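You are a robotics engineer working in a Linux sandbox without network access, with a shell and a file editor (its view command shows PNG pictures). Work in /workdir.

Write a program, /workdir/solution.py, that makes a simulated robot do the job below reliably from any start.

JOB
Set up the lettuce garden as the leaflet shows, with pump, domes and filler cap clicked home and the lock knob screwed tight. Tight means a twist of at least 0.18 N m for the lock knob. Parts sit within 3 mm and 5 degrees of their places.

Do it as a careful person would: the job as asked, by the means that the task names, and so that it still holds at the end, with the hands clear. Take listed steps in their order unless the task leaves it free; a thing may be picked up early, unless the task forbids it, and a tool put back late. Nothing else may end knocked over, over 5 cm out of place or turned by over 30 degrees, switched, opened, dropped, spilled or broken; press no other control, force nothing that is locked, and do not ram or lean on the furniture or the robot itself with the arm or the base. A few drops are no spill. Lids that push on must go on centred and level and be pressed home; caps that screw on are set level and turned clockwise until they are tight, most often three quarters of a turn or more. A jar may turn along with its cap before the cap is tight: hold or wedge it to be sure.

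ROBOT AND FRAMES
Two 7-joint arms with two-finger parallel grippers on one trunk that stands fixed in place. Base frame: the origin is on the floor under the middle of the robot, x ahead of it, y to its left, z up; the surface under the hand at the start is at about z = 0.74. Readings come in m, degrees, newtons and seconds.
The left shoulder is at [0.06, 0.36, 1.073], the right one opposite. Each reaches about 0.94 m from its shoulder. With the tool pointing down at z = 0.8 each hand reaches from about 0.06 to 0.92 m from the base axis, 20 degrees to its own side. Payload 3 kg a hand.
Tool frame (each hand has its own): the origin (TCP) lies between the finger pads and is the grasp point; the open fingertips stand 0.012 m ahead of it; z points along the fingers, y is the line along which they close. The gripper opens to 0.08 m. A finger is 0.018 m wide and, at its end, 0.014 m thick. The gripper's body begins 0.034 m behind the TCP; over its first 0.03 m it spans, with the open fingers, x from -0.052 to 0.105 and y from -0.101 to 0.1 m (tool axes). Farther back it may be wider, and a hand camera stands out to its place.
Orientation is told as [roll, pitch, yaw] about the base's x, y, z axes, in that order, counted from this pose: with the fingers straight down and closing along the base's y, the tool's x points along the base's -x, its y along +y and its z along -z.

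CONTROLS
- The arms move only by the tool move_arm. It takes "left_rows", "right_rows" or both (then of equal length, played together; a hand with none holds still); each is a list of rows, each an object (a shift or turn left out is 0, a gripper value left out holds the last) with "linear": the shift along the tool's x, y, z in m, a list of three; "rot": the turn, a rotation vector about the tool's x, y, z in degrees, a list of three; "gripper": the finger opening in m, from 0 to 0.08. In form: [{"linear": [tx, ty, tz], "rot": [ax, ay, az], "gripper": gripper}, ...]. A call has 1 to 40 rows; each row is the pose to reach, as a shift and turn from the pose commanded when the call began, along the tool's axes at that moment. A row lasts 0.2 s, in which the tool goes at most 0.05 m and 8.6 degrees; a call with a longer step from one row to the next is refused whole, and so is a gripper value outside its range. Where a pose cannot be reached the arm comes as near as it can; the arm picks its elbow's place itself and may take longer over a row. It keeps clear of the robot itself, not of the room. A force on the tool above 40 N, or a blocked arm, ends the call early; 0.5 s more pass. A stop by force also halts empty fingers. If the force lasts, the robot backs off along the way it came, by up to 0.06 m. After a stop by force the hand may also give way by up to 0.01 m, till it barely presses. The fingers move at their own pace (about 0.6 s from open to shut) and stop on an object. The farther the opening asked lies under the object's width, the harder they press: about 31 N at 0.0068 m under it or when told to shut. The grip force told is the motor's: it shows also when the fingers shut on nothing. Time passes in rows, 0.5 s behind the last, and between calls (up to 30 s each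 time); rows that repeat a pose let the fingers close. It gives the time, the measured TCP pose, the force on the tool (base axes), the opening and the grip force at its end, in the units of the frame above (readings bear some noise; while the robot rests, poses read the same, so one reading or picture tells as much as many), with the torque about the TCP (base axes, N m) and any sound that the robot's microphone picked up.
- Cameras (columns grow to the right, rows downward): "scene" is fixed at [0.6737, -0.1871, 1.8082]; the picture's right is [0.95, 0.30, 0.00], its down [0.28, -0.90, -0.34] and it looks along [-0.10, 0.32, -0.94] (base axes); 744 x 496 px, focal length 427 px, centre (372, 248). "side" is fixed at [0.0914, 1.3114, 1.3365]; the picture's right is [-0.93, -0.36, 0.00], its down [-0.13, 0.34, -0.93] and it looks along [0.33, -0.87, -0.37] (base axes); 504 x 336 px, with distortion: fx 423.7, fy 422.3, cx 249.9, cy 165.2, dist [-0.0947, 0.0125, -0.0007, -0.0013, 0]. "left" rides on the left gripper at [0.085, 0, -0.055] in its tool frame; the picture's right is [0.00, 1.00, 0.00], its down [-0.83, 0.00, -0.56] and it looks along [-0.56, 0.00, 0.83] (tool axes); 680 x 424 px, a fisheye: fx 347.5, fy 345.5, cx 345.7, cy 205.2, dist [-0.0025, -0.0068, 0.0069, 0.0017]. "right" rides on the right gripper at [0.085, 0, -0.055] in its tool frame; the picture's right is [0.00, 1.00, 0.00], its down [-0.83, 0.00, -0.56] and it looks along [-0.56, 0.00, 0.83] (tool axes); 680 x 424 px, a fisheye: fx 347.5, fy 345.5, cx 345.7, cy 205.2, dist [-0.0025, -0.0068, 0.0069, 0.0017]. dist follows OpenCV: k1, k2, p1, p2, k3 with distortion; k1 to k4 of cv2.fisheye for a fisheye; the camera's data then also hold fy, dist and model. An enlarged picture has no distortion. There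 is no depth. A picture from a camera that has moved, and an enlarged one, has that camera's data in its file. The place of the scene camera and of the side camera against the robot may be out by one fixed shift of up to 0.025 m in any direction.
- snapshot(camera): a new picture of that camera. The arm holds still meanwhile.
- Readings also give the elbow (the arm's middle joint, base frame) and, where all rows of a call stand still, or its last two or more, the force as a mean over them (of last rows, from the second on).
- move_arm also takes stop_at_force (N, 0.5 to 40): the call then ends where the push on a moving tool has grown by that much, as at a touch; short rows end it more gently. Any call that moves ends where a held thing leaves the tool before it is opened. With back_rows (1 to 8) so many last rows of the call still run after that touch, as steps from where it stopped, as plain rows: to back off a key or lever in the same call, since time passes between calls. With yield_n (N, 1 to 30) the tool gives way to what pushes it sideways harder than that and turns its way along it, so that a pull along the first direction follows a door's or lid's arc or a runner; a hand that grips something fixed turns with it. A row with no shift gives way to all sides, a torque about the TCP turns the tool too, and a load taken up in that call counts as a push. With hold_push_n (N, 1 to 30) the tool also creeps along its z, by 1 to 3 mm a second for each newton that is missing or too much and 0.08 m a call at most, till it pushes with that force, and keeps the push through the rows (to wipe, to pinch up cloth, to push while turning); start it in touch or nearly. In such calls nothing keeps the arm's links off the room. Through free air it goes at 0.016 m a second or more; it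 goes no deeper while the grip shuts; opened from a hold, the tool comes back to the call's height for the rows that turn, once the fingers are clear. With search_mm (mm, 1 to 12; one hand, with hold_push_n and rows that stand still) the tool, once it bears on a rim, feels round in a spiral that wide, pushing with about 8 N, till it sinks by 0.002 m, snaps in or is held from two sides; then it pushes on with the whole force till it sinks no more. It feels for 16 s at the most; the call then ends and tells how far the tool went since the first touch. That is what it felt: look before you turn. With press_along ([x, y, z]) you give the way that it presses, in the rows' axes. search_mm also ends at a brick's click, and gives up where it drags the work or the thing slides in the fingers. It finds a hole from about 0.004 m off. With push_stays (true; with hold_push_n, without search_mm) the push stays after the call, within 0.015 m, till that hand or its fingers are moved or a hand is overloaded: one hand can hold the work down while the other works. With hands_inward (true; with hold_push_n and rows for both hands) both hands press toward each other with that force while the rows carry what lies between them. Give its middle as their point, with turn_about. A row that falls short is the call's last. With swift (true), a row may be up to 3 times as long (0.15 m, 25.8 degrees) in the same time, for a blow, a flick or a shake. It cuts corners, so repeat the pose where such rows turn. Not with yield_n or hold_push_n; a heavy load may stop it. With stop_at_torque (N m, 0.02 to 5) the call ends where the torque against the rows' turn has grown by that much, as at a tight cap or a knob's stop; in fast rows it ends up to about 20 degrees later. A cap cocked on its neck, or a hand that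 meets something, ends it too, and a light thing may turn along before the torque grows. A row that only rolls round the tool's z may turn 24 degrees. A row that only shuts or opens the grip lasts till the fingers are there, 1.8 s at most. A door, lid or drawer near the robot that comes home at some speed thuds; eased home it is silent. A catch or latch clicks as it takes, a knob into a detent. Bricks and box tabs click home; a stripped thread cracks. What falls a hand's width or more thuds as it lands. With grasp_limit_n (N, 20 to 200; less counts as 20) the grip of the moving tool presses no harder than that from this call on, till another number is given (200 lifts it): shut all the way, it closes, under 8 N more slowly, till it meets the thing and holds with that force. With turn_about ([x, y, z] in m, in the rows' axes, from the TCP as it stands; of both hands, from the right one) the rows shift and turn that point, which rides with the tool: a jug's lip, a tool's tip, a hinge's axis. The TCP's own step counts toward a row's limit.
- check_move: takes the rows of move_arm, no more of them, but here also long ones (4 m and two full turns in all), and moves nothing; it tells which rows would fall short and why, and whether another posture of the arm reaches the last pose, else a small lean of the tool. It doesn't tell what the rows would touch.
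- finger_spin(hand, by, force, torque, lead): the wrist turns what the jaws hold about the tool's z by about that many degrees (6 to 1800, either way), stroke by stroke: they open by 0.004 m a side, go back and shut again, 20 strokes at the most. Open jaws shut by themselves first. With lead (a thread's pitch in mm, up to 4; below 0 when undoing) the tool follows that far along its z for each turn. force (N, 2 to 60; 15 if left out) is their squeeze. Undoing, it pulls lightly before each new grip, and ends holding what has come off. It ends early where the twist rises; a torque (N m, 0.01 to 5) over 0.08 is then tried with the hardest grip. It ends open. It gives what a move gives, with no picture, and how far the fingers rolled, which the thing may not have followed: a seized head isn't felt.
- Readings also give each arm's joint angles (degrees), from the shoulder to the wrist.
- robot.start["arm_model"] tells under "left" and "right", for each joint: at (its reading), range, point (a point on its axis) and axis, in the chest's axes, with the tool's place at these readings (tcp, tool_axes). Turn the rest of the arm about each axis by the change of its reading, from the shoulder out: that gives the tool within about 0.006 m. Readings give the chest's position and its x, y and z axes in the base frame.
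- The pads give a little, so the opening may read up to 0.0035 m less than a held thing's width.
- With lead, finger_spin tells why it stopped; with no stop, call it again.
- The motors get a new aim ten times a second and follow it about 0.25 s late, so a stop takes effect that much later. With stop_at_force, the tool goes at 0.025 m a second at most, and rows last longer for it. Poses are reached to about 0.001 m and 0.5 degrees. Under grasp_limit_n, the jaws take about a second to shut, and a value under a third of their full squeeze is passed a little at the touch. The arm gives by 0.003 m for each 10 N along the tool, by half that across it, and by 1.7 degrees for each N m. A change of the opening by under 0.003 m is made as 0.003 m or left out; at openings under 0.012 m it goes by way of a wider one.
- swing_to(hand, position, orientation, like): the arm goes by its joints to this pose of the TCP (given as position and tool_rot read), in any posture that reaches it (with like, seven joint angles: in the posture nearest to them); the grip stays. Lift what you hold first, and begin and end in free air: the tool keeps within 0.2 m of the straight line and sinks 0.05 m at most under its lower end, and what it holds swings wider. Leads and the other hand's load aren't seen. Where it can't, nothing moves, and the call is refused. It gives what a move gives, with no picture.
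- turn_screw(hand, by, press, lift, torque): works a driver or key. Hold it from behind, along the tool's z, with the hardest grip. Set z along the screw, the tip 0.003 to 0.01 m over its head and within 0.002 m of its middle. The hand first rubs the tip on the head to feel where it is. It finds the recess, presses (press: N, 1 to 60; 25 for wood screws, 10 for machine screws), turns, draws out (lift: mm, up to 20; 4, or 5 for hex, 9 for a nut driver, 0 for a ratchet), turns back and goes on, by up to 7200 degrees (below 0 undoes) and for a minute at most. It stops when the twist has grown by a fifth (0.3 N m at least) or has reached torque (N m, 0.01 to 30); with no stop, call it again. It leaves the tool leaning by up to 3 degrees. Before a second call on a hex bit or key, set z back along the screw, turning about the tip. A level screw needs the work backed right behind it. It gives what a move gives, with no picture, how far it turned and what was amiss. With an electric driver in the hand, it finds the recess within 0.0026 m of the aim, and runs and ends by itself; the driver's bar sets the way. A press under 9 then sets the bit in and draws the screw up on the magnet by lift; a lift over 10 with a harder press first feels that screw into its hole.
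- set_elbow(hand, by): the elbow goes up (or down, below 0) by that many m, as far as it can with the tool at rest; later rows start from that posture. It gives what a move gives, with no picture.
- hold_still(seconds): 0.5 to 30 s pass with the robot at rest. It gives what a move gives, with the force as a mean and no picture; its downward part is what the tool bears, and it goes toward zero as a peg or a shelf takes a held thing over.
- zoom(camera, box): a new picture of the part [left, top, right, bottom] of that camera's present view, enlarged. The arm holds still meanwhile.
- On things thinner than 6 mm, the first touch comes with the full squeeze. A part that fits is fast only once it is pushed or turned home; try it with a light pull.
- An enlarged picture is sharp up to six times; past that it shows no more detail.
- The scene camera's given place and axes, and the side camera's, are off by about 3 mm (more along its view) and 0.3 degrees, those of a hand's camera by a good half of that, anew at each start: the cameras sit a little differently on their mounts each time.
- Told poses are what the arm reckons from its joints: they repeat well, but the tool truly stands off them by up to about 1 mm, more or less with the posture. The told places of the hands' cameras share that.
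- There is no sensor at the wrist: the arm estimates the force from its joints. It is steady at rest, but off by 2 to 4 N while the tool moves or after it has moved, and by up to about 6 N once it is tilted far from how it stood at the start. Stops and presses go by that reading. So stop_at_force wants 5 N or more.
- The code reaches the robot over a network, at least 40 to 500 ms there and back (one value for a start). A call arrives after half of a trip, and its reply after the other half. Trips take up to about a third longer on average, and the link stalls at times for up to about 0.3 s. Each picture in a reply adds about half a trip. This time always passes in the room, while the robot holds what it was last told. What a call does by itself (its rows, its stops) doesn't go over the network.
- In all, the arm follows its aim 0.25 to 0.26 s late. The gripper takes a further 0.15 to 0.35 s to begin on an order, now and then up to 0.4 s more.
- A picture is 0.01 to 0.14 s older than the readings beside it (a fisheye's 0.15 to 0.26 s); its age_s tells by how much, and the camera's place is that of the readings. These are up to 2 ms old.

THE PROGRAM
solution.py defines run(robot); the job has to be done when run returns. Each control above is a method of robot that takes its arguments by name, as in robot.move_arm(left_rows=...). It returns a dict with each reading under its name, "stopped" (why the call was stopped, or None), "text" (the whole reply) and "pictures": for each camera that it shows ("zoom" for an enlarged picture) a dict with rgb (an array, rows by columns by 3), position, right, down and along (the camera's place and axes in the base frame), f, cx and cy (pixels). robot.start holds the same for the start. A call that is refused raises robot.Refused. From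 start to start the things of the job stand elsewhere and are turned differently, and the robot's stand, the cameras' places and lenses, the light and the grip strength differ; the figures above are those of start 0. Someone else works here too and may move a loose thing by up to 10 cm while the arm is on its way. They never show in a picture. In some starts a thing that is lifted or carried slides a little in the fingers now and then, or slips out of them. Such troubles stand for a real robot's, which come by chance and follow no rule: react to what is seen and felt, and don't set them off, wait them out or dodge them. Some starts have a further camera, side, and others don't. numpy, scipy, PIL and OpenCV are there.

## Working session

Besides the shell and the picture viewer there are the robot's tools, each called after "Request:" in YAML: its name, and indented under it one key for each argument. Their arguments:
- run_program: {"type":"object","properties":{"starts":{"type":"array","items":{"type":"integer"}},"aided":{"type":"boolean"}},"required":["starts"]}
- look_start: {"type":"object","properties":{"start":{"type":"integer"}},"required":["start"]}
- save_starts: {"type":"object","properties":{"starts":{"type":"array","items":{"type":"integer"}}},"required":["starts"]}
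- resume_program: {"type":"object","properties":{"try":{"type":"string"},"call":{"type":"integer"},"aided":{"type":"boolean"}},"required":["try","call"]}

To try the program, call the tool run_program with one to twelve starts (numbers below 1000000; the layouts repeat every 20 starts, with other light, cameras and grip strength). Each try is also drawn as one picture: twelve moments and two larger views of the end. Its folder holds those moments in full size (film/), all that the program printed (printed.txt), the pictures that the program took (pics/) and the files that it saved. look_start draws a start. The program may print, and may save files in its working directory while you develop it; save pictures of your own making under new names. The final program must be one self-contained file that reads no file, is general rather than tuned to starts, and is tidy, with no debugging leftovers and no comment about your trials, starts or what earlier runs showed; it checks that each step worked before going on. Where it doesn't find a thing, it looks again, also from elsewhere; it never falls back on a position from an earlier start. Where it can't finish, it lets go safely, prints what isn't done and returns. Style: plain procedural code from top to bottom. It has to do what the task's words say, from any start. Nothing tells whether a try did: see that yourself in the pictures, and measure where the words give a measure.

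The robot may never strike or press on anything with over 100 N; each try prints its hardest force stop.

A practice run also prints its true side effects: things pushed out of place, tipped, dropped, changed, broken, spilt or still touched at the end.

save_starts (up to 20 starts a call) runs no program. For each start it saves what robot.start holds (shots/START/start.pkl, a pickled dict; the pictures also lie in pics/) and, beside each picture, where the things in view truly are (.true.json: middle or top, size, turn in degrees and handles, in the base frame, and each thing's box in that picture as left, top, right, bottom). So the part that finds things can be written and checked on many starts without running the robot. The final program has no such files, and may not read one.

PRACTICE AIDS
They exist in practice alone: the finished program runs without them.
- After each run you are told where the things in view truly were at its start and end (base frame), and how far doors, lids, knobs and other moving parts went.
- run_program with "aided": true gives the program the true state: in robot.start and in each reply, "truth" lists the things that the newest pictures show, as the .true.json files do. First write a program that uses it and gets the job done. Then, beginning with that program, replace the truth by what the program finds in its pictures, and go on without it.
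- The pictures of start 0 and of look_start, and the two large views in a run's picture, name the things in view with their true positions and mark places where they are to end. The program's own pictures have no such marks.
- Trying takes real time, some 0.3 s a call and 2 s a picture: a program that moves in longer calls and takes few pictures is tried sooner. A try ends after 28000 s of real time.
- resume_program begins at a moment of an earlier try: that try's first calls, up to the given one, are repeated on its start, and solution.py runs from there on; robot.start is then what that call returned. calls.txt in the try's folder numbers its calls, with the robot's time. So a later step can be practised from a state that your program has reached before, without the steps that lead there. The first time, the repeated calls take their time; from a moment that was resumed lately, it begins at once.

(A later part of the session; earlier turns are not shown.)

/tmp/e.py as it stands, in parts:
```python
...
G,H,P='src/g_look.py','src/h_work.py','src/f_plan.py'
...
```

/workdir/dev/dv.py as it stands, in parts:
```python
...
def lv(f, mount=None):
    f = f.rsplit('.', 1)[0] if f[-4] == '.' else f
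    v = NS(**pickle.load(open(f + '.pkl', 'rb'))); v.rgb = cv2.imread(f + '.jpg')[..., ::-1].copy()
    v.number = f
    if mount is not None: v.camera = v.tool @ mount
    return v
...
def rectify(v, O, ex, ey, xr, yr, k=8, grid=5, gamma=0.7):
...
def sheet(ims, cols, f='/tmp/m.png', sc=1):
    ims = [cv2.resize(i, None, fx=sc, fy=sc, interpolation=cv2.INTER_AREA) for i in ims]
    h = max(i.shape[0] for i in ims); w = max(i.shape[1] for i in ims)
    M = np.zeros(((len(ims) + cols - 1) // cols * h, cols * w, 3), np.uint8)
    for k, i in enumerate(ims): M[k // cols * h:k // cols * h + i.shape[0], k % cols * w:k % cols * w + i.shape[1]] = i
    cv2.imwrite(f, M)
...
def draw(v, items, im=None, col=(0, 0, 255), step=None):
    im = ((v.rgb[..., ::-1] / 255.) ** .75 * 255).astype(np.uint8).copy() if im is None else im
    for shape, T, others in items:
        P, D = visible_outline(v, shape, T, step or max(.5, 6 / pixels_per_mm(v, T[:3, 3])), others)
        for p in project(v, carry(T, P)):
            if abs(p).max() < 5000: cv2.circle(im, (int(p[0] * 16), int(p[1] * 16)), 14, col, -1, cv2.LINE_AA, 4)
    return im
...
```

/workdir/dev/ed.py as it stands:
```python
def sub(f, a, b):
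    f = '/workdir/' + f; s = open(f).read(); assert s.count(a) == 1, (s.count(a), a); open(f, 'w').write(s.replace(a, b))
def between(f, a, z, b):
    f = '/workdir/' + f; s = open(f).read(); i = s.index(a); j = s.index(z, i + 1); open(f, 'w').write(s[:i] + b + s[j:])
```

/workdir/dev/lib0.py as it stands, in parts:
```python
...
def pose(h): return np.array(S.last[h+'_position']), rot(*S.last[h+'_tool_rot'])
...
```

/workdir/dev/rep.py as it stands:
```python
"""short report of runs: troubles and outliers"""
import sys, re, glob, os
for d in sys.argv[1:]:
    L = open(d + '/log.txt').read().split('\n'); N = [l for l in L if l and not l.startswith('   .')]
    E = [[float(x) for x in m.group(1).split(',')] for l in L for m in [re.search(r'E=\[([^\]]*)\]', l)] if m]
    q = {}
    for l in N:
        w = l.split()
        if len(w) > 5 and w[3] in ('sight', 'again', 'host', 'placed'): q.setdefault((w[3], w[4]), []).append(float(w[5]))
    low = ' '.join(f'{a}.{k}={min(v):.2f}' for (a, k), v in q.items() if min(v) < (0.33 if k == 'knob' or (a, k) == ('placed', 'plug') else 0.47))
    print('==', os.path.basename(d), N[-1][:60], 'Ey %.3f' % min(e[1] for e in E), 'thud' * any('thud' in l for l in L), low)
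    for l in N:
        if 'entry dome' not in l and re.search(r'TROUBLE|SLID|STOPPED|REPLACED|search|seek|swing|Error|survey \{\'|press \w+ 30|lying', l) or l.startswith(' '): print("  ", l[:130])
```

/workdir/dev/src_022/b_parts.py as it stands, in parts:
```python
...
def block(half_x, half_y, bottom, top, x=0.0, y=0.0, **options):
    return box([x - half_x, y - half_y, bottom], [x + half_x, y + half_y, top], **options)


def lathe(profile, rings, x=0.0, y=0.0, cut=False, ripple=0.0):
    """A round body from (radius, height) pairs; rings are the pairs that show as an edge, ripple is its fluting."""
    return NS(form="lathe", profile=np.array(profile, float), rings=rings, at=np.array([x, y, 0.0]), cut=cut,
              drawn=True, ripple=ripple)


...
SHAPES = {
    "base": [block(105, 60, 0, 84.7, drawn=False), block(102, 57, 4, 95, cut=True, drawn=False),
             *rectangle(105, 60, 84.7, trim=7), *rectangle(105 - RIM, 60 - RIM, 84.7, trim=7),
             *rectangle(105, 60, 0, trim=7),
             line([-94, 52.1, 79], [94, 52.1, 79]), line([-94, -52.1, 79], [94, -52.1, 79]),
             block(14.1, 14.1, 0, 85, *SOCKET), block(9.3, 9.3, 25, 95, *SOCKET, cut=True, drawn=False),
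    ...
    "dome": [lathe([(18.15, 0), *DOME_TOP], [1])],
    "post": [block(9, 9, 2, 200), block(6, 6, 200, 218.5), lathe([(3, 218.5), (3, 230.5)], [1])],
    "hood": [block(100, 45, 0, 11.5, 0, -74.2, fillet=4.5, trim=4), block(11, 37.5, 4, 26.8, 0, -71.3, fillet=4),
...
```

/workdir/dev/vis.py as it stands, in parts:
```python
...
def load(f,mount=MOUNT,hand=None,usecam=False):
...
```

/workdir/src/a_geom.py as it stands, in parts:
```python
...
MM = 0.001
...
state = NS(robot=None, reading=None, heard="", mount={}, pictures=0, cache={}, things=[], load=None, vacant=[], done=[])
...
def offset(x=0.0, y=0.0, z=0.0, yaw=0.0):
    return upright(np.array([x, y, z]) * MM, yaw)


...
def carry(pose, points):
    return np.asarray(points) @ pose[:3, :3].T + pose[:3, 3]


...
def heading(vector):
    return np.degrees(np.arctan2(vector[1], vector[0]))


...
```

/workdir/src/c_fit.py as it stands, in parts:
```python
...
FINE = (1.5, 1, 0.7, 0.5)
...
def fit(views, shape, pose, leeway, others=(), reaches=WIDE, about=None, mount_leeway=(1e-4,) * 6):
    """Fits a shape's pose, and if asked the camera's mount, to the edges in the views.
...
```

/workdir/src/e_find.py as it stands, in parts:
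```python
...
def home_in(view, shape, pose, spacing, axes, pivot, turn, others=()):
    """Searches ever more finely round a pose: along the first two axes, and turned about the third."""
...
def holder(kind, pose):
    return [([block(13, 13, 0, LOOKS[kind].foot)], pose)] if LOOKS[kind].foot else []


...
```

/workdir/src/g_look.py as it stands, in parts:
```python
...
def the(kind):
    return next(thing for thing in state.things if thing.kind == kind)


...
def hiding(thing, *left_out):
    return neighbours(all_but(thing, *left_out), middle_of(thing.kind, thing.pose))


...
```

Request:
run_program:
  starts: [77,82,83,84,85,86]
  aided: true

```text
start 77: the program ran to its end; ended at 576 s after 293 calls; force stops 0; side effects: none; picture: runs/024_start77/film.png
truly, at the start (base frame, m): garden base middle [0.484, 0.002, 0.782], turned -76.0 degrees; grow deck middle [0.612, 0.315, 0.757], turned -90.0 degrees; water gauge middle [0.575, 0.175, 0.785], turned -90.0 degrees; grow basket middle [0.512, 0.387, 0.771], turned -90.0 degrees; seed plug middle [0.453, 0.387, 0.774], turned -90.0 degrees; grow basket middle [0.512, 0.319, 0.771], turned -90.0 degrees; seed plug middle [0.453, 0.319, 0.774], turned -90.0 degrees; grow basket middle [0.512, 0.251, 0.771], turned -90.0 degrees; seed plug middle [0.453, 0.251, 0.774], turned -90.0 degrees; grow basket middle [0.512, 0.183, 0.771], turned -90.0 degrees; seed plug middle [0.453, 0.183, 0.774], turned -90.0 degrees; lamp post middle [0.658, -0.448, 0.859], turned -91.0 degrees; lamp hood middle [0.612, -0.306, 0.757], turned -91.0 degrees; water pump middle [0.64, 0.175, 0.768], turned -90.0 degrees; grow dome middle [0.646, -0.103, 0.758], turned -85.0 degrees; grow dome middle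 [0.476, -0.292, 0.762], turned -91.0 degrees
truly, at the end (base frame, m): garden base middle [0.483, 0.002, 0.782], turned -76.0 degrees; grow deck middle [0.449, -0.007, 0.795], turned -76.0 degrees; water gauge middle [0.575, 0.175, 0.785], turned -90.0 degrees; grow basket middle [0.512, 0.387, 0.771], turned -90.0 degrees; seed plug middle [0.453, 0.387, 0.774], turned -90.0 degrees; grow basket middle [0.512, 0.319, 0.771], turned -90.0 degrees; seed plug middle [0.453, 0.319, 0.774], turned -90.0 degrees; grow basket middle [0.512, 0.251, 0.771], turned -90.0 degrees; seed plug middle [0.453, 0.251, 0.774], turned -90.0 degrees; grow basket middle [0.512, 0.183, 0.771], turned -90.0 degrees; seed plug middle [0.453, 0.183, 0.774], turned -90.0 degrees; lamp post middle [0.658, -0.448, 0.859], turned -91.0 degrees; lamp hood middle [0.612, -0.306, 0.757], turned -91.0 degrees; water pump middle [0.47, -0.001, 0.77], turned -76.0 degrees; grow dome middle [0.646, -0.103, 0.758], turned -85.0 degrees; grow dome middle [0.476, -0.292, 0.762], turned -91.0 degrees
At the deck: the deck does not sit in its place.
Stopped: not found: deck. Not done: deck, cap, gauge, basket, plug, dome, post, hood, knob.

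start 82: the program ran to its end; ended at 1236 s after 656 calls; force stops 0; side effects: none; picture: runs/024_start82/film.png
truly, at the start (base frame, m): garden base middle [0.48, -0.009, 0.782], turned -3.0 degrees; grow deck middle [0.612, 0.265, 0.757], turned -90.0 degrees; water gauge middle [0.575, 0.125, 0.785], turned -90.0 degrees; grow basket middle [0.512, 0.337, 0.771], turned -90.0 degrees; seed plug middle [0.453, 0.337, 0.774], turned -90.0 degrees; grow basket middle [0.512, 0.269, 0.771], turned -90.0 degrees; seed plug middle [0.453, 0.269, 0.774], turned -90.0 degrees; grow basket middle [0.512, 0.201, 0.771], turned -90.0 degrees; seed plug middle [0.453, 0.201, 0.774], turned -90.0 degrees; grow basket middle [0.512, 0.133, 0.771], turned -90.0 degrees; seed plug middle [0.453, 0.133, 0.774], turned -90.0 degrees; lamp post middle [0.653, -0.432, 0.859], turned -81.0 degrees; lamp hood middle [0.585, -0.299, 0.757], turned -81.0 degrees; water pump middle [0.64, 0.125, 0.768], turned -90.0 degrees; grow dome middle [0.411, -0.133, 0.758], turned 44.0 degrees; grow dome middle [0.449, -0.308, 0.762], turned -81.0 degrees
truly, at the end (base frame, m): garden base middle [0.477, -0.008, 0.782], turned -4.0 degrees; grow deck middle [0.477, -0.021, 0.832], turned -4.0 degrees; water gauge middle [0.48, 0.015, 0.811], turned -154.0 degrees; grow basket middle [0.414, -0.044, 0.812], turned -49.0 degrees; seed plug middle [0.414, -0.044, 0.819], turned -64.0 degrees; grow basket middle [0.418, 0.011, 0.812], turned -138.0 degrees; seed plug middle [0.419, 0.01, 0.819], turned -93.0 degrees; grow basket middle [0.538, -0.052, 0.812], turned -50.0 degrees; seed plug middle [0.538, -0.052, 0.819], turned -65.0 degrees; grow basket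 middle [0.542, 0.003, 0.812], turned -48.0 degrees; seed plug middle [0.541, 0.004, 0.819], turned -48.0 degrees; lamp post middle [0.481, 0.051, 0.881], turned -94.0 degrees; lamp hood middle [0.478, -0.001, 0.978], turned -4.0 degrees; water pump middle [0.476, -0.022, 0.77], turned -3.0 degrees; grow dome middle [0.542, 0.003, 0.855], turned 41.0 degrees; grow dome middle [0.418, 0.011, 0.855], turned -56.0 degrees
The lettuce garden is set up.

start 83: the program ran to its end; ended at 1209 s after 656 calls; force stops 0; side effects: none; picture: runs/024_start83/film.png
truly, at the start (base frame, m): garden base middle [0.634, 0.02, 0.782], turned 169.0 degrees; grow deck middle [0.712, 0.315, 0.757], turned -90.0 degrees; water gauge middle [0.675, 0.175, 0.785], turned -90.0 degrees; grow basket middle [0.612, 0.387, 0.771], turned -90.0 degrees; seed plug middle [0.553, 0.387, 0.774], turned -90.0 degrees; grow basket middle [0.612, 0.319, 0.771], turned -90.0 degrees; seed plug middle [0.553, 0.319, 0.774], turned -90.0 degrees; grow basket middle [0.612, 0.251, 0.771], turned -90.0 degrees; seed plug middle [0.553, 0.251, 0.774], turned -90.0 degrees; grow basket middle [0.612, 0.183, 0.771], turned -90.0 degrees; seed plug middle [0.553, 0.183, 0.774], turned -90.0 degrees; lamp post middle [0.73, -0.447, 0.859], turned -95.0 degrees; lamp hood middle [0.697, -0.302, 0.757], turned -95.0 degrees; water pump middle [0.74, 0.175, 0.768], turned -90.0 degrees; grow dome middle [0.535, -0.117, 0.758], turned -31.0 degrees; grow dome middle [0.563, -0.277, 0.762], turned -95.0 degrees
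truly, at the end (base frame, m): garden base middle [0.634, 0.02, 0.782], turned 169.0 degrees; grow deck middle [0.637, 0.035, 0.832], turned 169.0 degrees; water gauge middle [0.631, -0.001, 0.811], turned -41.0 degrees; grow basket middle [0.704, 0.05, 0.812], turned -59.0 degrees; seed plug middle [0.705, 0.05, 0.819], turned -117.0 degrees; grow basket middle [0.694, -0.003, 0.812], turned -56.0 degrees; seed plug middle [0.693, -0.002, 0.819], turned -115.0 degrees; grow basket middle [0.582, 0.074, 0.812], turned -56.0 degrees; seed plug middle [0.582, 0.074, 0.819], turned -114.0 degrees; grow basket middle [0.572, 0.02, 0.812], turned -69.0 degrees; seed plug middle [0.573, 0.02, 0.819], turned -56.0 degrees; lamp post middle [0.622, -0.038, 0.881], turned -101.0 degrees; lamp hood middle [0.632, 0.014, 0.978], turned 169.0 degrees; water pump middle [0.637, 0.034, 0.77], turned -11.0 degrees; grow dome middle [0.572, 0.02, 0.855], turned -27.0 degrees; grow dome middle [0.582, 0.074, 0.855], turned -76.0 degrees
The lettuce garden is set up.

start 84: the program ran to its end; ended at 1209 s after 657 calls; force stops 0; side effects: none; picture: runs/024_start84/film.png
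truly, at the start (base frame, m): garden base middle [0.59, -0.006, 0.782], turned -93.0 degrees; grow deck middle [0.612, 0.315, 0.757], turned -90.0 degrees; water gauge middle [0.575, 0.175, 0.785], turned -90.0 degrees; grow basket middle [0.512, 0.387, 0.771], turned -90.0 degrees; seed plug middle [0.453, 0.387, 0.774], turned -90.0 degrees; grow basket middle [0.512, 0.319, 0.771], turned -90.0 degrees; seed plug middle [0.453, 0.319, 0.774], turned -90.0 degrees; grow basket middle [0.512, 0.251, 0.771], turned -90.0 degrees; seed plug middle [0.453, 0.251, 0.774], turned -90.0 degrees; grow basket middle [0.512, 0.183, 0.771], turned -90.0 degrees; seed plug middle [0.453, 0.183, 0.774], turned -90.0 degrees; lamp post middle [0.637, -0.41, 0.859], turned -85.0 degrees; lamp hood middle [0.577, -0.273, 0.757], turned -85.0 degrees; water pump middle [0.64, 0.175, 0.768], turned -90.0 degrees; grow dome middle [0.449, -0.092, 0.758], turned 159.0 degrees; grow dome middle [0.44, -0.274, 0.762], turned -85.0 degrees
truly, at the end (base frame, m): garden base middle [0.59, -0.006, 0.782], turned -93.0 degrees; grow deck middle [0.576, -0.005, 0.832], turned -93.0 degrees; water gauge middle [0.612, -0.007, 0.811], turned -93.0 degrees; grow basket middle [0.552, 0.059, 0.812], turned -28.0 degrees; seed plug middle [0.553, 0.06, 0.819], turned -92.0 degrees; grow basket middle [0.606, 0.056, 0.812], turned -47.0 degrees; seed plug middle [0.606, 0.056, 0.819], turned -62.0 degrees; grow basket middle [0.546, -0.065, 0.812], turned -139.0 degrees; seed plug middle [0.546, -0.066, 0.819], turned -63.0 degrees; grow basket middle [0.6, -0.067, 0.812], turned -81.0 degrees; seed plug middle [0.6, -0.067, 0.819], turned -93.0 degrees; lamp post middle [0.649, -0.01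, 0.881], turned -93.0 degrees; lamp hood middle [0.597, -0.008, 0.978], turned -93.0 degrees; water pump middle [0.576, -0.006, 0.77], turned -93.0 degrees; grow dome middle [0.6, -0.067, 0.855], turned 125.0 degrees; grow dome middle [0.546, -0.065, 0.855], turned -87.0 degrees
The lettuce garden is set up.

start 85: the program ran to its end; ended at 1302 s after 658 calls; force stops 0; side effects: none; picture: runs/024_start85/film.png
truly, at the start (base frame, m): garden base middle [0.541, 0.055, 0.782], turned -90.0 degrees; grow deck middle [0.562, 0.365, 0.757], turned -90.0 degrees; water gauge middle [0.525, 0.225, 0.785], turned -90.0 degrees; grow basket middle [0.462, 0.437, 0.771], turned -90.0 degrees; seed plug middle [0.403, 0.437, 0.774], turned -90.0 degrees; grow basket middle [0.462, 0.369, 0.771], turned -90.0 degrees; seed plug middle [0.403, 0.369, 0.774], turned -90.0 degrees; grow basket middle [0.462, 0.301, 0.771], turned -90.0 degrees; seed plug middle [0.403, 0.301, 0.774], turned -90.0 degrees; grow basket middle [0.462, 0.233, 0.771], turned -90.0 degrees; seed plug middle [0.403, 0.233, 0.774], turned -90.0 degrees; lamp post middle [0.597, -0.379, 0.859], turned -90.0 degrees; lamp hood middle [0.55, -0.237, 0.757], turned -90.0 degrees; water pump middle [0.59, 0.225, 0.768], turned -90.0 degrees; grow dome middle [0.411, -0.036, 0.758], turned -13.0 degrees; grow dome middle [0.414, -0.225, 0.762], turned -90.0 degrees
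truly, at the end (base frame, m): garden base middle [0.542, 0.055, 0.782], turned -92.0 degrees; grow deck middle [0.529, 0.056, 0.832], turned -92.0 degrees; water gauge middle [0.566, 0.055, 0.811], turned -93.0 degrees; grow basket middle [0.56, 0.118, 0.812], turned -93.0 degrees; seed plug middle [0.56, 0.118, 0.819], turned -93.0 degrees; grow basket middle [0.505, 0.12, 0.812], turned -47.0 degrees; seed plug middle [0.505, 0.119, 0.819], turned -63.0 degrees; grow basket middle [0.5, -0.005, 0.812], turned -47.0 degrees; seed plug middle [0.501, -0.005, 0.819], turned -93.0 degrees; grow basket middle [0.554, -0.006, 0.812], turned -62.0 degrees; seed plug middle [0.554, -0.006, 0.819], turned -92.0 degrees; lamp post middle [0.601, 0.053, 0.881], turned -92.0 degrees; lamp hood middle [0.549, 0.054, 0.978], turned -92.0 degrees; water pump middle [0.528, 0.056, 0.77], turned -92.0 degrees; grow dome middle [0.554, -0.006, 0.855], turned -15.0 degrees; grow dome middle [0.5, -0.005, 0.855], turned -93.0 degrees
The lettuce garden is set up.

start 86: the program ran to its end; ended at 1260 s after 702 calls; force stops 0; side effects: none; picture: runs/024_start86/film.png
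truly, at the start (base frame, m): garden base middle [0.559, 0.04, 0.782], turned 31.0 degrees; grow deck middle [0.612, 0.365, 0.757], turned -90.0 degrees; water gauge middle [0.575, 0.225, 0.785], turned -90.0 degrees; grow basket middle [0.512, 0.437, 0.771], turned -90.0 degrees; seed plug middle [0.453, 0.437, 0.774], turned -90.0 degrees; grow basket middle [0.512, 0.369, 0.771], turned -90.0 degrees; seed plug middle [0.453, 0.369, 0.774], turned -90.0 degrees; grow basket middle [0.512, 0.301, 0.771], turned -90.0 degrees; seed plug middle [0.453, 0.301, 0.774], turned -90.0 degrees; grow basket middle [0.512, 0.233, 0.771], turned -90.0 degrees; seed plug middle [0.453, 0.233, 0.774], turned -90.0 degrees; lamp post middle [0.656, -0.35, 0.859], turned -86.0 degrees; lamp hood middle [0.6, -0.211, 0.757], turned -86.0 degrees; water pump middle [0.64, 0.225, 0.768], turned -90.0 degrees; grow dome middle [0.458, -0.143, 0.762], turned -86.0 degrees; grow dome middle [0.463, -0.209, 0.762], turned -86.0 degrees
truly, at the end (base frame, m): garden base middle [0.548, 0.065, 0.782], turned 39.0 degrees; grow deck middle [0.557, 0.054, 0.832], turned 39.0 degrees; water gauge middle [0.534, 0.082, 0.811], turned -118.0 degrees; grow basket middle [0.493, 0.036, 0.812], turned -95.0 degrees; seed plug middle [0.493, 0.036, 0.819], turned -80.0 degrees; grow basket middle [0.526, -0.006, 0.812], turned -95.0 degrees; seed plug middle [0.526, -0.006, 0.819], turned -111.0 degrees; grow basket middle [0.622, 0.071, 0.812], turned -96.0 degrees; seed plug middle [0.622, 0.07, 0.819], turned -113.0 degrees; grow basket middle [0.589, 0.114, 0.812], turned -126.0 degrees; seed plug middle [0.59, 0.113, 0.819], turned -84.0 degrees; lamp post middle [0.79, -0.207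, 0.859], turned -52.0 degrees; lamp hood middle [0.579, -0.187, 0.757], turned -52.0 degrees; water pump middle [0.557, 0.054, 0.77], turned -141.0 degrees; grow dome middle [0.589, 0.114, 0.855], turned -108.0 degrees; grow dome middle [0.622, 0.071, 0.855], turned -45.0 degrees
At the post: the post has slipped.
Stopped: not found: knob. Not done: post, hood, knob.
```

```bash
cd /workdir && python dev/rep.py runs/024_start*; grep -v '^   \.' runs/024_start77/log.txt | sed -n '/way deck/,/TROUBLE/p' | cut -c1-150;  grep '^   \.\(14[1-7]\) ' runs/024_start77/log.txt | cut -c1-190;  grep -v '^   \.' runs/024_start86/log.txt | sed -n '/way post/,/TROUBLE/p' | cut -c1-150; grep -B3 -A4 'gripped post' runs/024_start86/log.txt | cut -c1-190
```

```text
== 024_start77 #293 v71 c128 real 445 calls 293 Ey -0.420  placed.deck=0.27
   #143 v34 c63 entry deck STOPPED [ 0.08 -0.08  5.29]
   #144 v34 c63 search deck [ 3.68  1.12 -1.71]
   #164 v39 c66 REPLACED deck 0.321 [-0.83 -0.65 -0.01] 1.33 False err -
   #164 v39 c66 TROUBLE deck the deck does not sit in its place
   #229 v55 c108 survey {'deck': 1} base:0.63 pump:0.86 hood:0.97 post:0.70 cap:0.89 gauge:0.76 knob:0.78 basket:0.86 basket:0.85 bas
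   #259 v63 c116 survey {'deck': 1} base:0.63 pump:0.86 hood:0.97 post:0.70 cap:0.89 gauge:0.76 knob:0.78 basket:0.86 basket:0.85 bas
   #289 v71 c128 survey {'deck': 1} base:0.63 pump:0.86 hood:0.97 post:0.70 cap:0.89 gauge:0.76 knob:0.78 basket:0.86 basket:0.85 bas
== 024_start82 #656 v139 c111 real 819 calls 656 Ey -0.399  
   #143 v34 c63 entry deck STOPPED [0.22 0.41 6.67]
   #144 v34 c63 search deck [-3.28  2.11  0.27]
   #482 v108 c96 hold SLID dome 0.648 0.775 [0.3  0.08 0.7 ] [-0.27  0.21  0.  ] err -
== 024_start83 #656 v139 c108 real 810 calls 656 Ey -0.398  placed.gauge=0.40
   #610 v131 c98 hold SLID hood 0.298 0.96 [0.14 0.27 4.92] [ 0.03 -2.36 -0.06] err [-0.9  1.7  1.2] yaw 0 tilt 2
   #645 v139 c108 entry knob STOPPED [ 0.54 -0.42  3.58]
== 024_start84 #657 v139 c110 real 808 calls 657 Ey -0.398  
   #370 v84 c86 hold SLID plug 0.661 0.794 [1.04 0.26 3.53] [-0.39 -0.29 -0.  ] err [-0.4  1.   2. ] yaw 0 tilt 1
== 024_start85 #658 v139 c111 real 837 calls 658 Ey -0.399  
   #143 v34 c62 entry deck STOPPED [-0.22 -0.95  5.75]
   #144 v34 c62 search deck [-0.82  3.15  0.05]
== 024_start86 #702 v155 c154 real 806 calls 702 Ey -0.399 thud 
   #576 v123 c98 TROUBLE post the post has slipped
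   #638 v139 c132 survey {'knob': 1} base:0.83 deck:0.93 cap:0.83 gauge:0.68 pump:0.87 basket:0.84 basket:0.84 basket:0.83 basket:0.8
   #668 v147 c141 survey {'knob': 1} base:0.83 deck:0.93 cap:0.83 gauge:0.68 pump:0.87 basket:0.84 basket:0.84 basket:0.83 basket:0.8
   #698 v155 c154 survey {'knob': 1} base:0.83 deck:0.93 cap:0.83 gauge:0.68 pump:0.87 basket:0.84 basket:0.84 basket:0.83 basket:0.8
#105 v25 c59 way deck hand=left yaw=270 lean=0 turn=0 effort=29.1
#118 v28 c61 pinned base 0.621 [ 0.25  0.01 -1.27] err [-0.7  0.3 -1.3] yaw -0 tilt 0
#122 v29 c62 sight deck 0.828 0.828 [ 0.17 -0.13  0.03] err [-0.6  0.  -1.1] yaw -0 tilt 0
#126 v30 c62 again deck 0.942 0.83 [-0.1  -0.08  0.1 ] [-0.03 -0.09  0.01] err [-0.7 -0.1 -1. ] yaw -0 tilt 0
#128 v30 c62 gripped deck 0.0437 [0.02 0.45 0.36]
#133 v31 c63 hold kept deck 0.924 0.925 [-0.02  0.03 -0.2 ] [-0.13 -0.21  0.21] err [-0.2 -0.  -0.1] yaw -0 tilt 0
#135 v32 c63 host base 0.713 [ 0.01 -0.4  -0.44] 0.00294 err [-0.7 -0.1 -0.4] yaw -0 tilt 0
#138 v33 c63 hold kept deck 0.931 0.931 [0.01 0.02 0.  ] [ 0.01 -0.05 -0.01] err [-0.7 -0.2 -1. ] yaw -0 tilt 0
#140 v34 c63 host base 0.489 [-0.1   0.43  0.04] 0.0156 err [-0.8  0.3  0. ] yaw -1 tilt 0
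#143 v34 c63 entry deck STOPPED [ 0.08 -0.08  5.29]
#144 v34 c63 search deck [ 3.68  1.12 -1.71]
#145 v34 c63 press deck 8 [ 0.3  -0.7  -2.91] 
#151 v36 c64 placed deck 0.273 [-0.95 -0.72  0.28] 1.11 False err -
#164 v39 c66 REPLACED deck 0.321 [-0.83 -0.65 -0.01] 1.33 False err -
#164 v39 c66 TROUBLE deck the deck does not sit in its place
   .141 t=268.2 move_arm {'left_rows': 1} p=[0.4699, -0.0006, 0.8621] r=[-0.3, 0.3, -166.3] F=[-0.1, 0.4, -1.6] M=[-0.18, 0.03, 0.01] w=0.0437 g=33.4 E=[0.2021, 0.25, 1.3461] J=[35, 19, 7, 1
   .142 t=270.1 move_arm {'left_rows': 5, 'stop_at_force': 8} p=[0.4693, -0.0012, 0.8505] r=[0.2, 0.1, -166.7] F=[-1.3, 1.6, -2.1] M=[-0.27, -0.16, 0.08] w=0.0437 g=33.9 E=[0.2081, 0.247, 1.
   .143 t=272.3 move_arm {'left_rows': 9, 'stop_at_force': 6} p=[0.4696, -0.0011, 0.8465] r=[-0.2, 0.2, -166.7] F=[-0.6, 0.3, -1.5] M=[-0.12, -0.03, 0.1] w=0.0437 g=33.9 E=[0.2101, 0.245, 1.
   .144 t=280.2 move_arm {'left_rows': 8, 'hold_push_n': 8, 'search_mm': 2} p=[0.4732, 0.0001, 0.8395] r=[0.4, 3.4, -166.3] F=[-0.7, 0.9, -0.1] M=[-0.01, -0.06, 0.06] w=0.0437 g=33.8 E=[0.21
   .145 t=282.7 move_arm {'left_rows': 8, 'hold_push_n': 8} p=[0.4735, -0.0006, 0.8383] r=[0.4, 3.7, -166.1] F=[-2.4, 0.6, 6.6] M=[0.02, -0.36, 0.16] w=0.0437 g=34.4 E=[0.211, 0.24, 1.336] J
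   .146 t=284.6 move_arm {'left_rows': 1} p=[0.4734, -0.0005, 0.8382] r=[0.4, 3.8, -166.1] F=[-1.1, 0.0, 0.8] M=[-0.08, -0.09, 0.08] w=0.0505 g=0.1 E=[0.211, 0.24, 1.336] J=[37, 22, 4, 129, 
#562 v121 c98 way post hand=right yaw=0 lean=0 turn=0 effort=27.7
#567 v122 c98 sight post 0.655 0.655 [2.26 0.06 0.12] err [ 1.1 -0.7  0.1] yaw -11 tilt 0
#571 v123 c98 again post 0.616 0.462 [-1.09  0.35  0.42] [ 0.43 -0.16 -0.1 ] err [1.2 0.1 0.4] yaw -7 tilt 0
#573 v123 c98 gripped post 0.0174 [-0.28 -0.3  -0.03]
#576 v123 c98 TROUBLE post the post has slipped
#571 v123 c98 again post 0.616 0.462 [-1.09  0.35  0.42] [ 0.43 -0.16 -0.1 ] err [1.2 0.1 0.4] yaw -7 tilt 0
   .572 t=1006.0 move_arm {'right_rows': 5, 'stop_at_force': 6} p=[0.657, -0.3499, 0.9434] r=[0.4, -0.1, -3.3] F=[0.7, -1.6, 2.0] M=[0.26, 0.02, 0.09] w=0.0322 g=0.0 E=[0.231, -0.3561, 1.351
   .573 t=1007.4 move_arm {'right_rows': 1, 'grasp_limit_n': 60} p=[0.6568, -0.3497, 0.9435] r=[0.3, -0.1, -2.9] F=[0.8, -0.9, 1.4] M=[0.18, 0.06, 0.28] w=0.0174 g=43.7 E=[0.231, -0.3561, 1.
#573 v123 c98 gripped post 0.0174 [-0.28 -0.3  -0.03]
   .574 t=1009.5 move_arm {'right_rows': 6} p=[0.6572, -0.3498, 0.9873] r=[-0.3, -0.2, -2.9] F=[0.4, -1.2, -6.8] M=[-0.14, 0.07, -0.04] w=0.0174 g=44.2 E=[0.2131, -0.3558, 1.3612] J=[2, 13, 
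   .575 t=1011.4 move_arm {'right_rows': 5} p=[0.6575, -0.3507, 1.0889] r=[-0.3, -0.3, -3.4] F=[1.1, -0.9, -6.4] M=[-0.38, -0.12, -0.12] w=0.0179 g=44.5 E=[0.184, -0.357, 1.3748] J=[2, 8, -1
   .576 t=1013.7 swing_to {'hand': 'right', 'position': [0.5284192837917043, 0.09307363105464693, 1.088622241358065], 'like': [44.04593963016256, 17.70324632071639, 0.0, 92.21461389379965, 0
#576 v123 c98 TROUBLE post the post has slipped
```

```bash
cd /workdir && cat > /tmp/t2.py <<'E'
exec(open('/workdir/dev/dv.py').read())
ims=[]
run='runs/024_start86'
views=[lv(glob.glob(f'{run}/v{n}*.pkl')[0]) for n in (122,123)]
state.things=views[1].things; thing=the('post'); T=[p for k,p in map(truth_pose,views[1].truth) if k=='post'][0]
others = hiding(thing) + holder('post', thing.pose)
def show(f): return '%.2f %s %.1f'%(f.quality,((f.pose-T)[:3,3]/MM).round(1),(heading(f.pose[:,0])-heading(T[:,0])+45)%90-45)
print('survey',show(NS(quality=0,pose=[t for t in views[0].things if t.kind=='post'][0].pose)))
for y in range(-10,21,5):
    print(y,*[show(fit([v],SHAPES['post'],thing.pose@offset(yaw=y),[1,1,.3,.05,.05,3],others))+' |' for v in views])
for v in views:
    f=fit([v],SHAPES['post'],T,[1,1,.3,.05,.05,.5],others); print(show(f))
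    ims.append(draw(v,[(SHAPES['post'],f.pose,others)],step=2))
sheet(ims,2)
E
python /tmp/t2.py
```

```text
survey 0.00 [-1.1 -0.7 -0. ] -5.7
-10 0.66 [ 0.9 -0.5  0.1] -11.5 | 0.41 [ 0.3 -1.   0.1] -22.9 |
-5 0.66 [ 0.9 -0.5  0.1] -11.5 | 0.57 [-2.2  0.   0.2] -13.3 |
0 0.66 [ 0.9 -0.5  0.1] -11.5 | 0.58 [ 2.3 -0.4  0. ] -6.6 |
5 0.66 [ 0.9 -0.5  0.1] -11.5 | 0.64 [ 2.3 -0.2 -0.1] -6.1 |
10 0.68 [1.4 1.  0.2] -1.0 | 0.64 [ 2.3 -0.2  0. ] -6.0 |
15 0.74 [ 0.8  1.4 -0.2] 1.3 | 0.28 [ 1.4 -0.2  0.2] 5.6 |
20 0.26 [ 0.9 -0.3  0.1] 12.2 | 0.27 [ 1.5 -0.3  0.2] 6.2 |
0.81 [ 1.   1.1 -0.6] -0.2
0.73 [ 0.8  0.8 -0.8] -0.4
```

View /tmp/m.png

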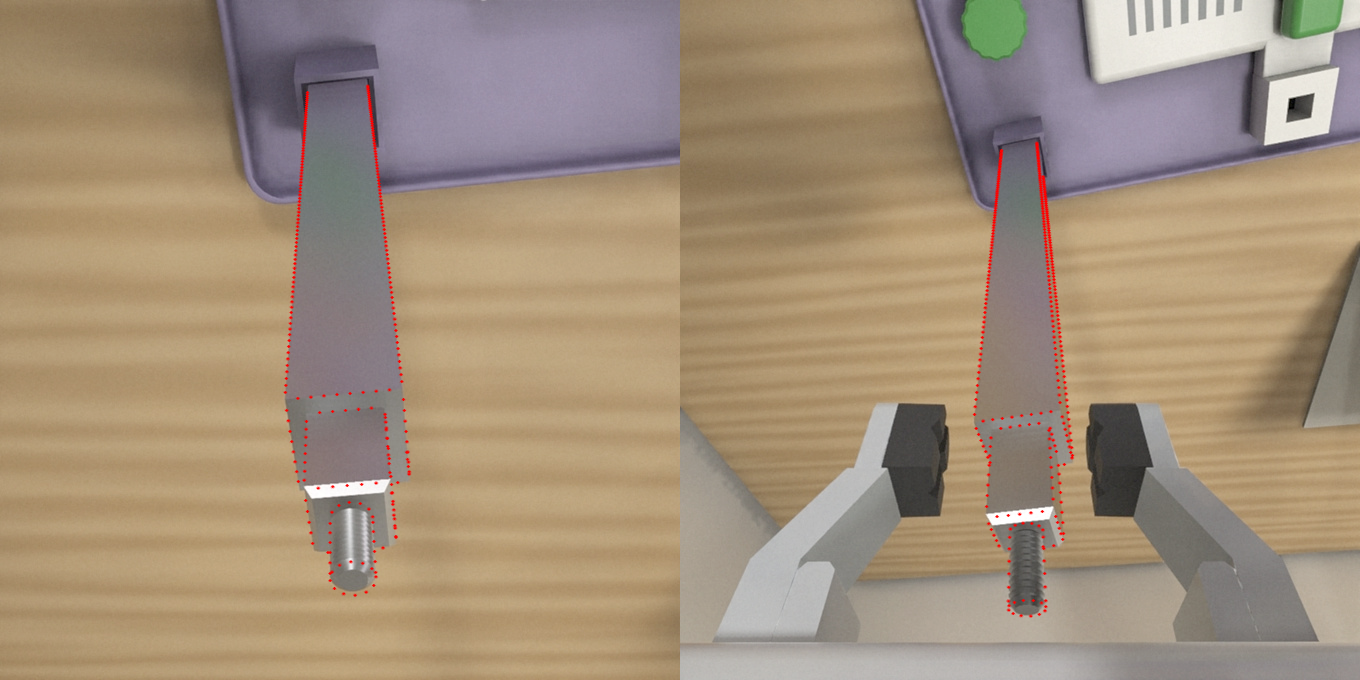

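```bash
cd /workdir && cat > dev/t_cham.py <<'E'
exec(open('/workdir/dev/dv.py').read())
def post_pairs(runs):
    for run in runs:
        fs=sorted(glob.glob(run+'/*_pick.pkl'))
        for a,b in zip(fs,fs[1:]):
            if int(b.split('/v')[-1][:3])-int(a.split('/v')[-1][:3])!=1: continue
            d=pickle.load(open(b,'rb'))
            th=[t for t in d['things'] if t.kind=='post']
            if not th or norm(d['aim'][:2]-th[0].pose[:2,3])>.01: continue
            views=[lv(a),lv(b)]
            yield run[-11:],views,[p for k,p in map(truth_pose,views[1].truth) if k=='post'][0]
if __name__=='__main__' and len(sys.argv)>1:
    ims=[]
    for run,views,T in post_pairs(sys.argv[1:]):
        v=views[0]; f=fit([v],SHAPES['post'],T,[1,1,1,.05,.05,.5],holder('post',T))
        e=carry(inv(f.pose),v.camera[:3,3]); k=round(heading(e)/90)*90; P=f.pose@offset(yaw=k)
        print(run,(carry(inv(P),v.camera[:3,3])/MM).round())
        ims.append(rectify(v,carry(P,[.006,0,0]),P[:3,1],P[:3,2],(-12,12),(190,250),k=14,grid=2))
    sheet(ims,5)
E
python dev/t_cham.py runs/024_start8[2-6]
```

```text
024_start82 [ 84.  -2. 317.]
024_start83 [ 84.  -1. 319.]
024_start84 [ 86.   1. 317.]
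024_start85 [ 87.  -1. 320.]
024_start86 [ 87.  -7. 322.]
```

View /tmp/m.png

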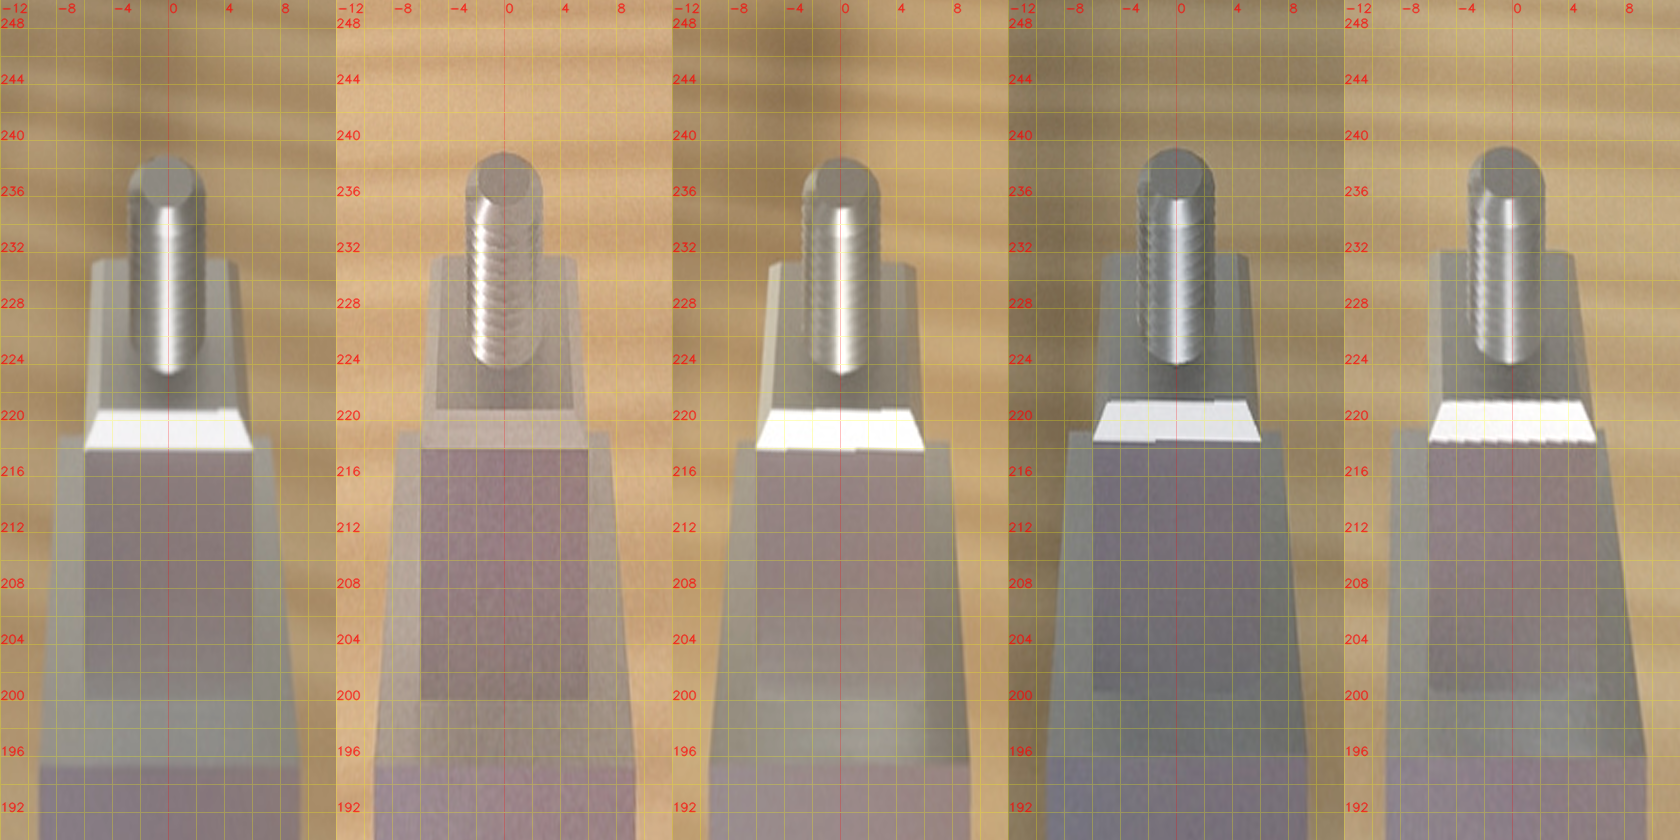

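```bash
cd /workdir && python - <<'E'
exec(open('/workdir/dev/ed.py').read())
sub('src/b_parts.py','''"post": [block(9, 9, 2, 200), block(6, 6, 200, 218.5), lathe([(3, 218.5), (3, 230.5)], [1])],''',
'''"post": [block(9, 9, 2, 200), block(6, 6, 200, 217.9), block(5, 5, 210, 219.4),
             lathe([(2.8, 219.4), (2.8, 229.8), (1.8, 231)], [2])],''')
E
cat > dev/t_post3.py <<'E'
runs=__import__('sys').argv[1:]; __import__('sys').argv[1:]=[]
exec(open('/workdir/dev/t_cham.py').read())
for run,views,T in post_pairs(runs):
    state.things=views[1].things; thing=the('post'); others=hiding(thing)+holder('post',thing.pose); sh=SHAPES['post']
    dy=lambda p:(heading(p[:,0])-heading(T[:,0])+45)%90-45
    t0=time.time(); Q=[];Y=[]
    for y in range(-21,22,3):
        p=thing.pose@offset(yaw=y); Y.append(dy(p))
        Q.append([fit([v],sh,home_in(v,sh,p,1.2*MM,np.eye(3),p[:3,3],0,others),[1,1,1,.05,.05,.7],others,FINE) for v in views])
    q=np.array([[f.quality for f in r] for r in Q]); Y=np.array([[dy(f.pose) for f in r] for r in Q])
    out=[]
    for s,y in ((q[:,0],Y[:,0]),(q[:,1],Y[:,1]),(q.sum(1)/2,Y.mean(1))):
        b=s.argmax(); out.append('%5.1f %.2f alias %.2f'%(y[b],s[b],s[abs(y)>3.5].max()))
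    print(run,' | '.join(out),'%.1fs'%(time.time()-t0),flush=True)
E
OMP_NUM_THREADS=1 python dev/t_post3.py runs/02[0-4]_start*
```

```text
020_start61   0.1 0.67 alias 0.26 |  -0.4 0.74 alias 0.40 |  -0.1 0.70 alias 0.27 1.2s
020_start62  -1.2 0.86 alias 0.72 |  -0.3 0.76 alias 0.65 |  -1.5 0.80 alias 0.68 1.4s
020_start63  -0.5 0.87 alias 0.67 |  -0.0 0.88 alias 0.72 |  -0.1 0.87 alias 0.69 1.4s
020_start64  -0.3 0.88 alias 0.70 |   0.2 0.89 alias 0.73 |  -0.6 0.88 alias 0.72 1.5s
020_start66  -0.5 0.86 alias 0.67 |   1.1 0.86 alias 0.76 |   0.3 0.86 alias 0.62 1.4s
020_start78  -0.5 0.87 alias 0.70 |  -0.4 0.81 alias 0.70 |  -0.4 0.84 alias 0.70 1.4s
021_start66  -0.3 0.87 alias 0.68 |  -0.1 0.85 alias 0.74 |  -0.1 0.86 alias 0.71 1.4s
021_start68   0.6 0.84 alias 0.63 |   1.3 0.79 alias 0.72 |   1.1 0.81 alias 0.65 1.5s
021_start70   0.4 0.82 alias 0.60 |   0.6 0.84 alias 0.74 |   0.5 0.83 alias 0.65 1.4s
021_start71   1.1 0.85 alias 0.61 |   0.9 0.81 alias 0.70 |   0.9 0.83 alias 0.64 1.3s
021_start72  -0.1 0.82 alias 0.43 |  -0.3 0.87 alias 0.63 |  -0.2 0.84 alias 0.58 1.4s
021_start72  -0.2 0.78 alias 0.34 |  -0.2 0.85 alias 0.64 |  -0.2 0.82 alias 0.61 1.3s
021_start78  -1.0 0.88 alias 0.67 |   0.2 0.81 alias 0.71 |  -0.7 0.83 alias 0.69 1.4s
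022_start68  -0.3 0.82 alias 0.63 |   0.2 0.79 alias 0.70 |   0.2 0.81 alias 0.66 1.4s
022_start73  -0.9 0.86 alias 0.68 |   0.5 0.86 alias 0.73 |  -0.9 0.86 alias 0.70 1.3s
022_start74  -0.0 0.70 alias 0.25 |   0.5 0.81 alias 0.46 |   0.3 0.75 alias 0.36 1.3s
022_start75   0.5 0.78 alias 0.61 |   1.6 0.86 alias 0.72 |   1.1 0.82 alias 0.67 1.4s
022_start76  -0.2 0.81 alias 0.60 |   0.3 0.84 alias 0.69 |   0.1 0.82 alias 0.68 1.4s
023_start68   0.5 0.86 alias 0.69 |   0.7 0.78 alias 0.67 |   0.6 0.82 alias 0.67 1.5s
023_start68   0.3 0.81 alias 0.61 |   0.5 0.77 alias 0.64 |   0.4 0.79 alias 0.62 1.4s
023_start74   0.2 0.69 alias 0.24 |  -0.2 0.78 alias 0.48 |  -0.1 0.73 alias 0.45 1.2s
023_start77   0.5 0.81 alias 0.67 |   0.3 0.87 alias 0.69 |   0.4 0.84 alias 0.65 1.4s
023_start77   0.2 0.78 alias 0.48 |   0.3 0.83 alias 0.63 |   0.6 0.80 alias 0.56 1.1s
023_start79  -0.8 0.88 alias 0.70 |   0.2 0.83 alias 0.64 |   0.2 0.85 alias 0.66 1.4s
023_start80   0.5 0.88 alias 0.59 |   1.9 0.87 alias 0.72 |   1.2 0.87 alias 0.75 1.4s
023_start81   0.0 0.68 alias 0.25 |  -0.9 0.77 alias 0.46 |  -0.7 0.71 alias 0.47 1.3s
024_start82   0.1 0.85 alias 0.67 |   0.1 0.79 alias 0.72 |   0.1 0.82 alias 0.67 1.4s
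024_start83  -0.4 0.87 alias 0.71 |  -0.4 0.88 alias 0.72 |  -0.4 0.87 alias 0.72 1.4s
024_start84   0.5 0.84 alias 0.64 |   0.9 0.82 alias 0.74 |   0.7 0.83 alias 0.67 1.4s
024_start85   0.3 0.87 alias 0.69 |   0.3 0.85 alias 0.67 |   0.3 0.86 alias 0.68 1.5s
024_start86  -0.5 0.86 alias 0.62 |  -0.6 0.80 alias 0.66 |  -0.5 0.83 alias 0.72 1.5s
```

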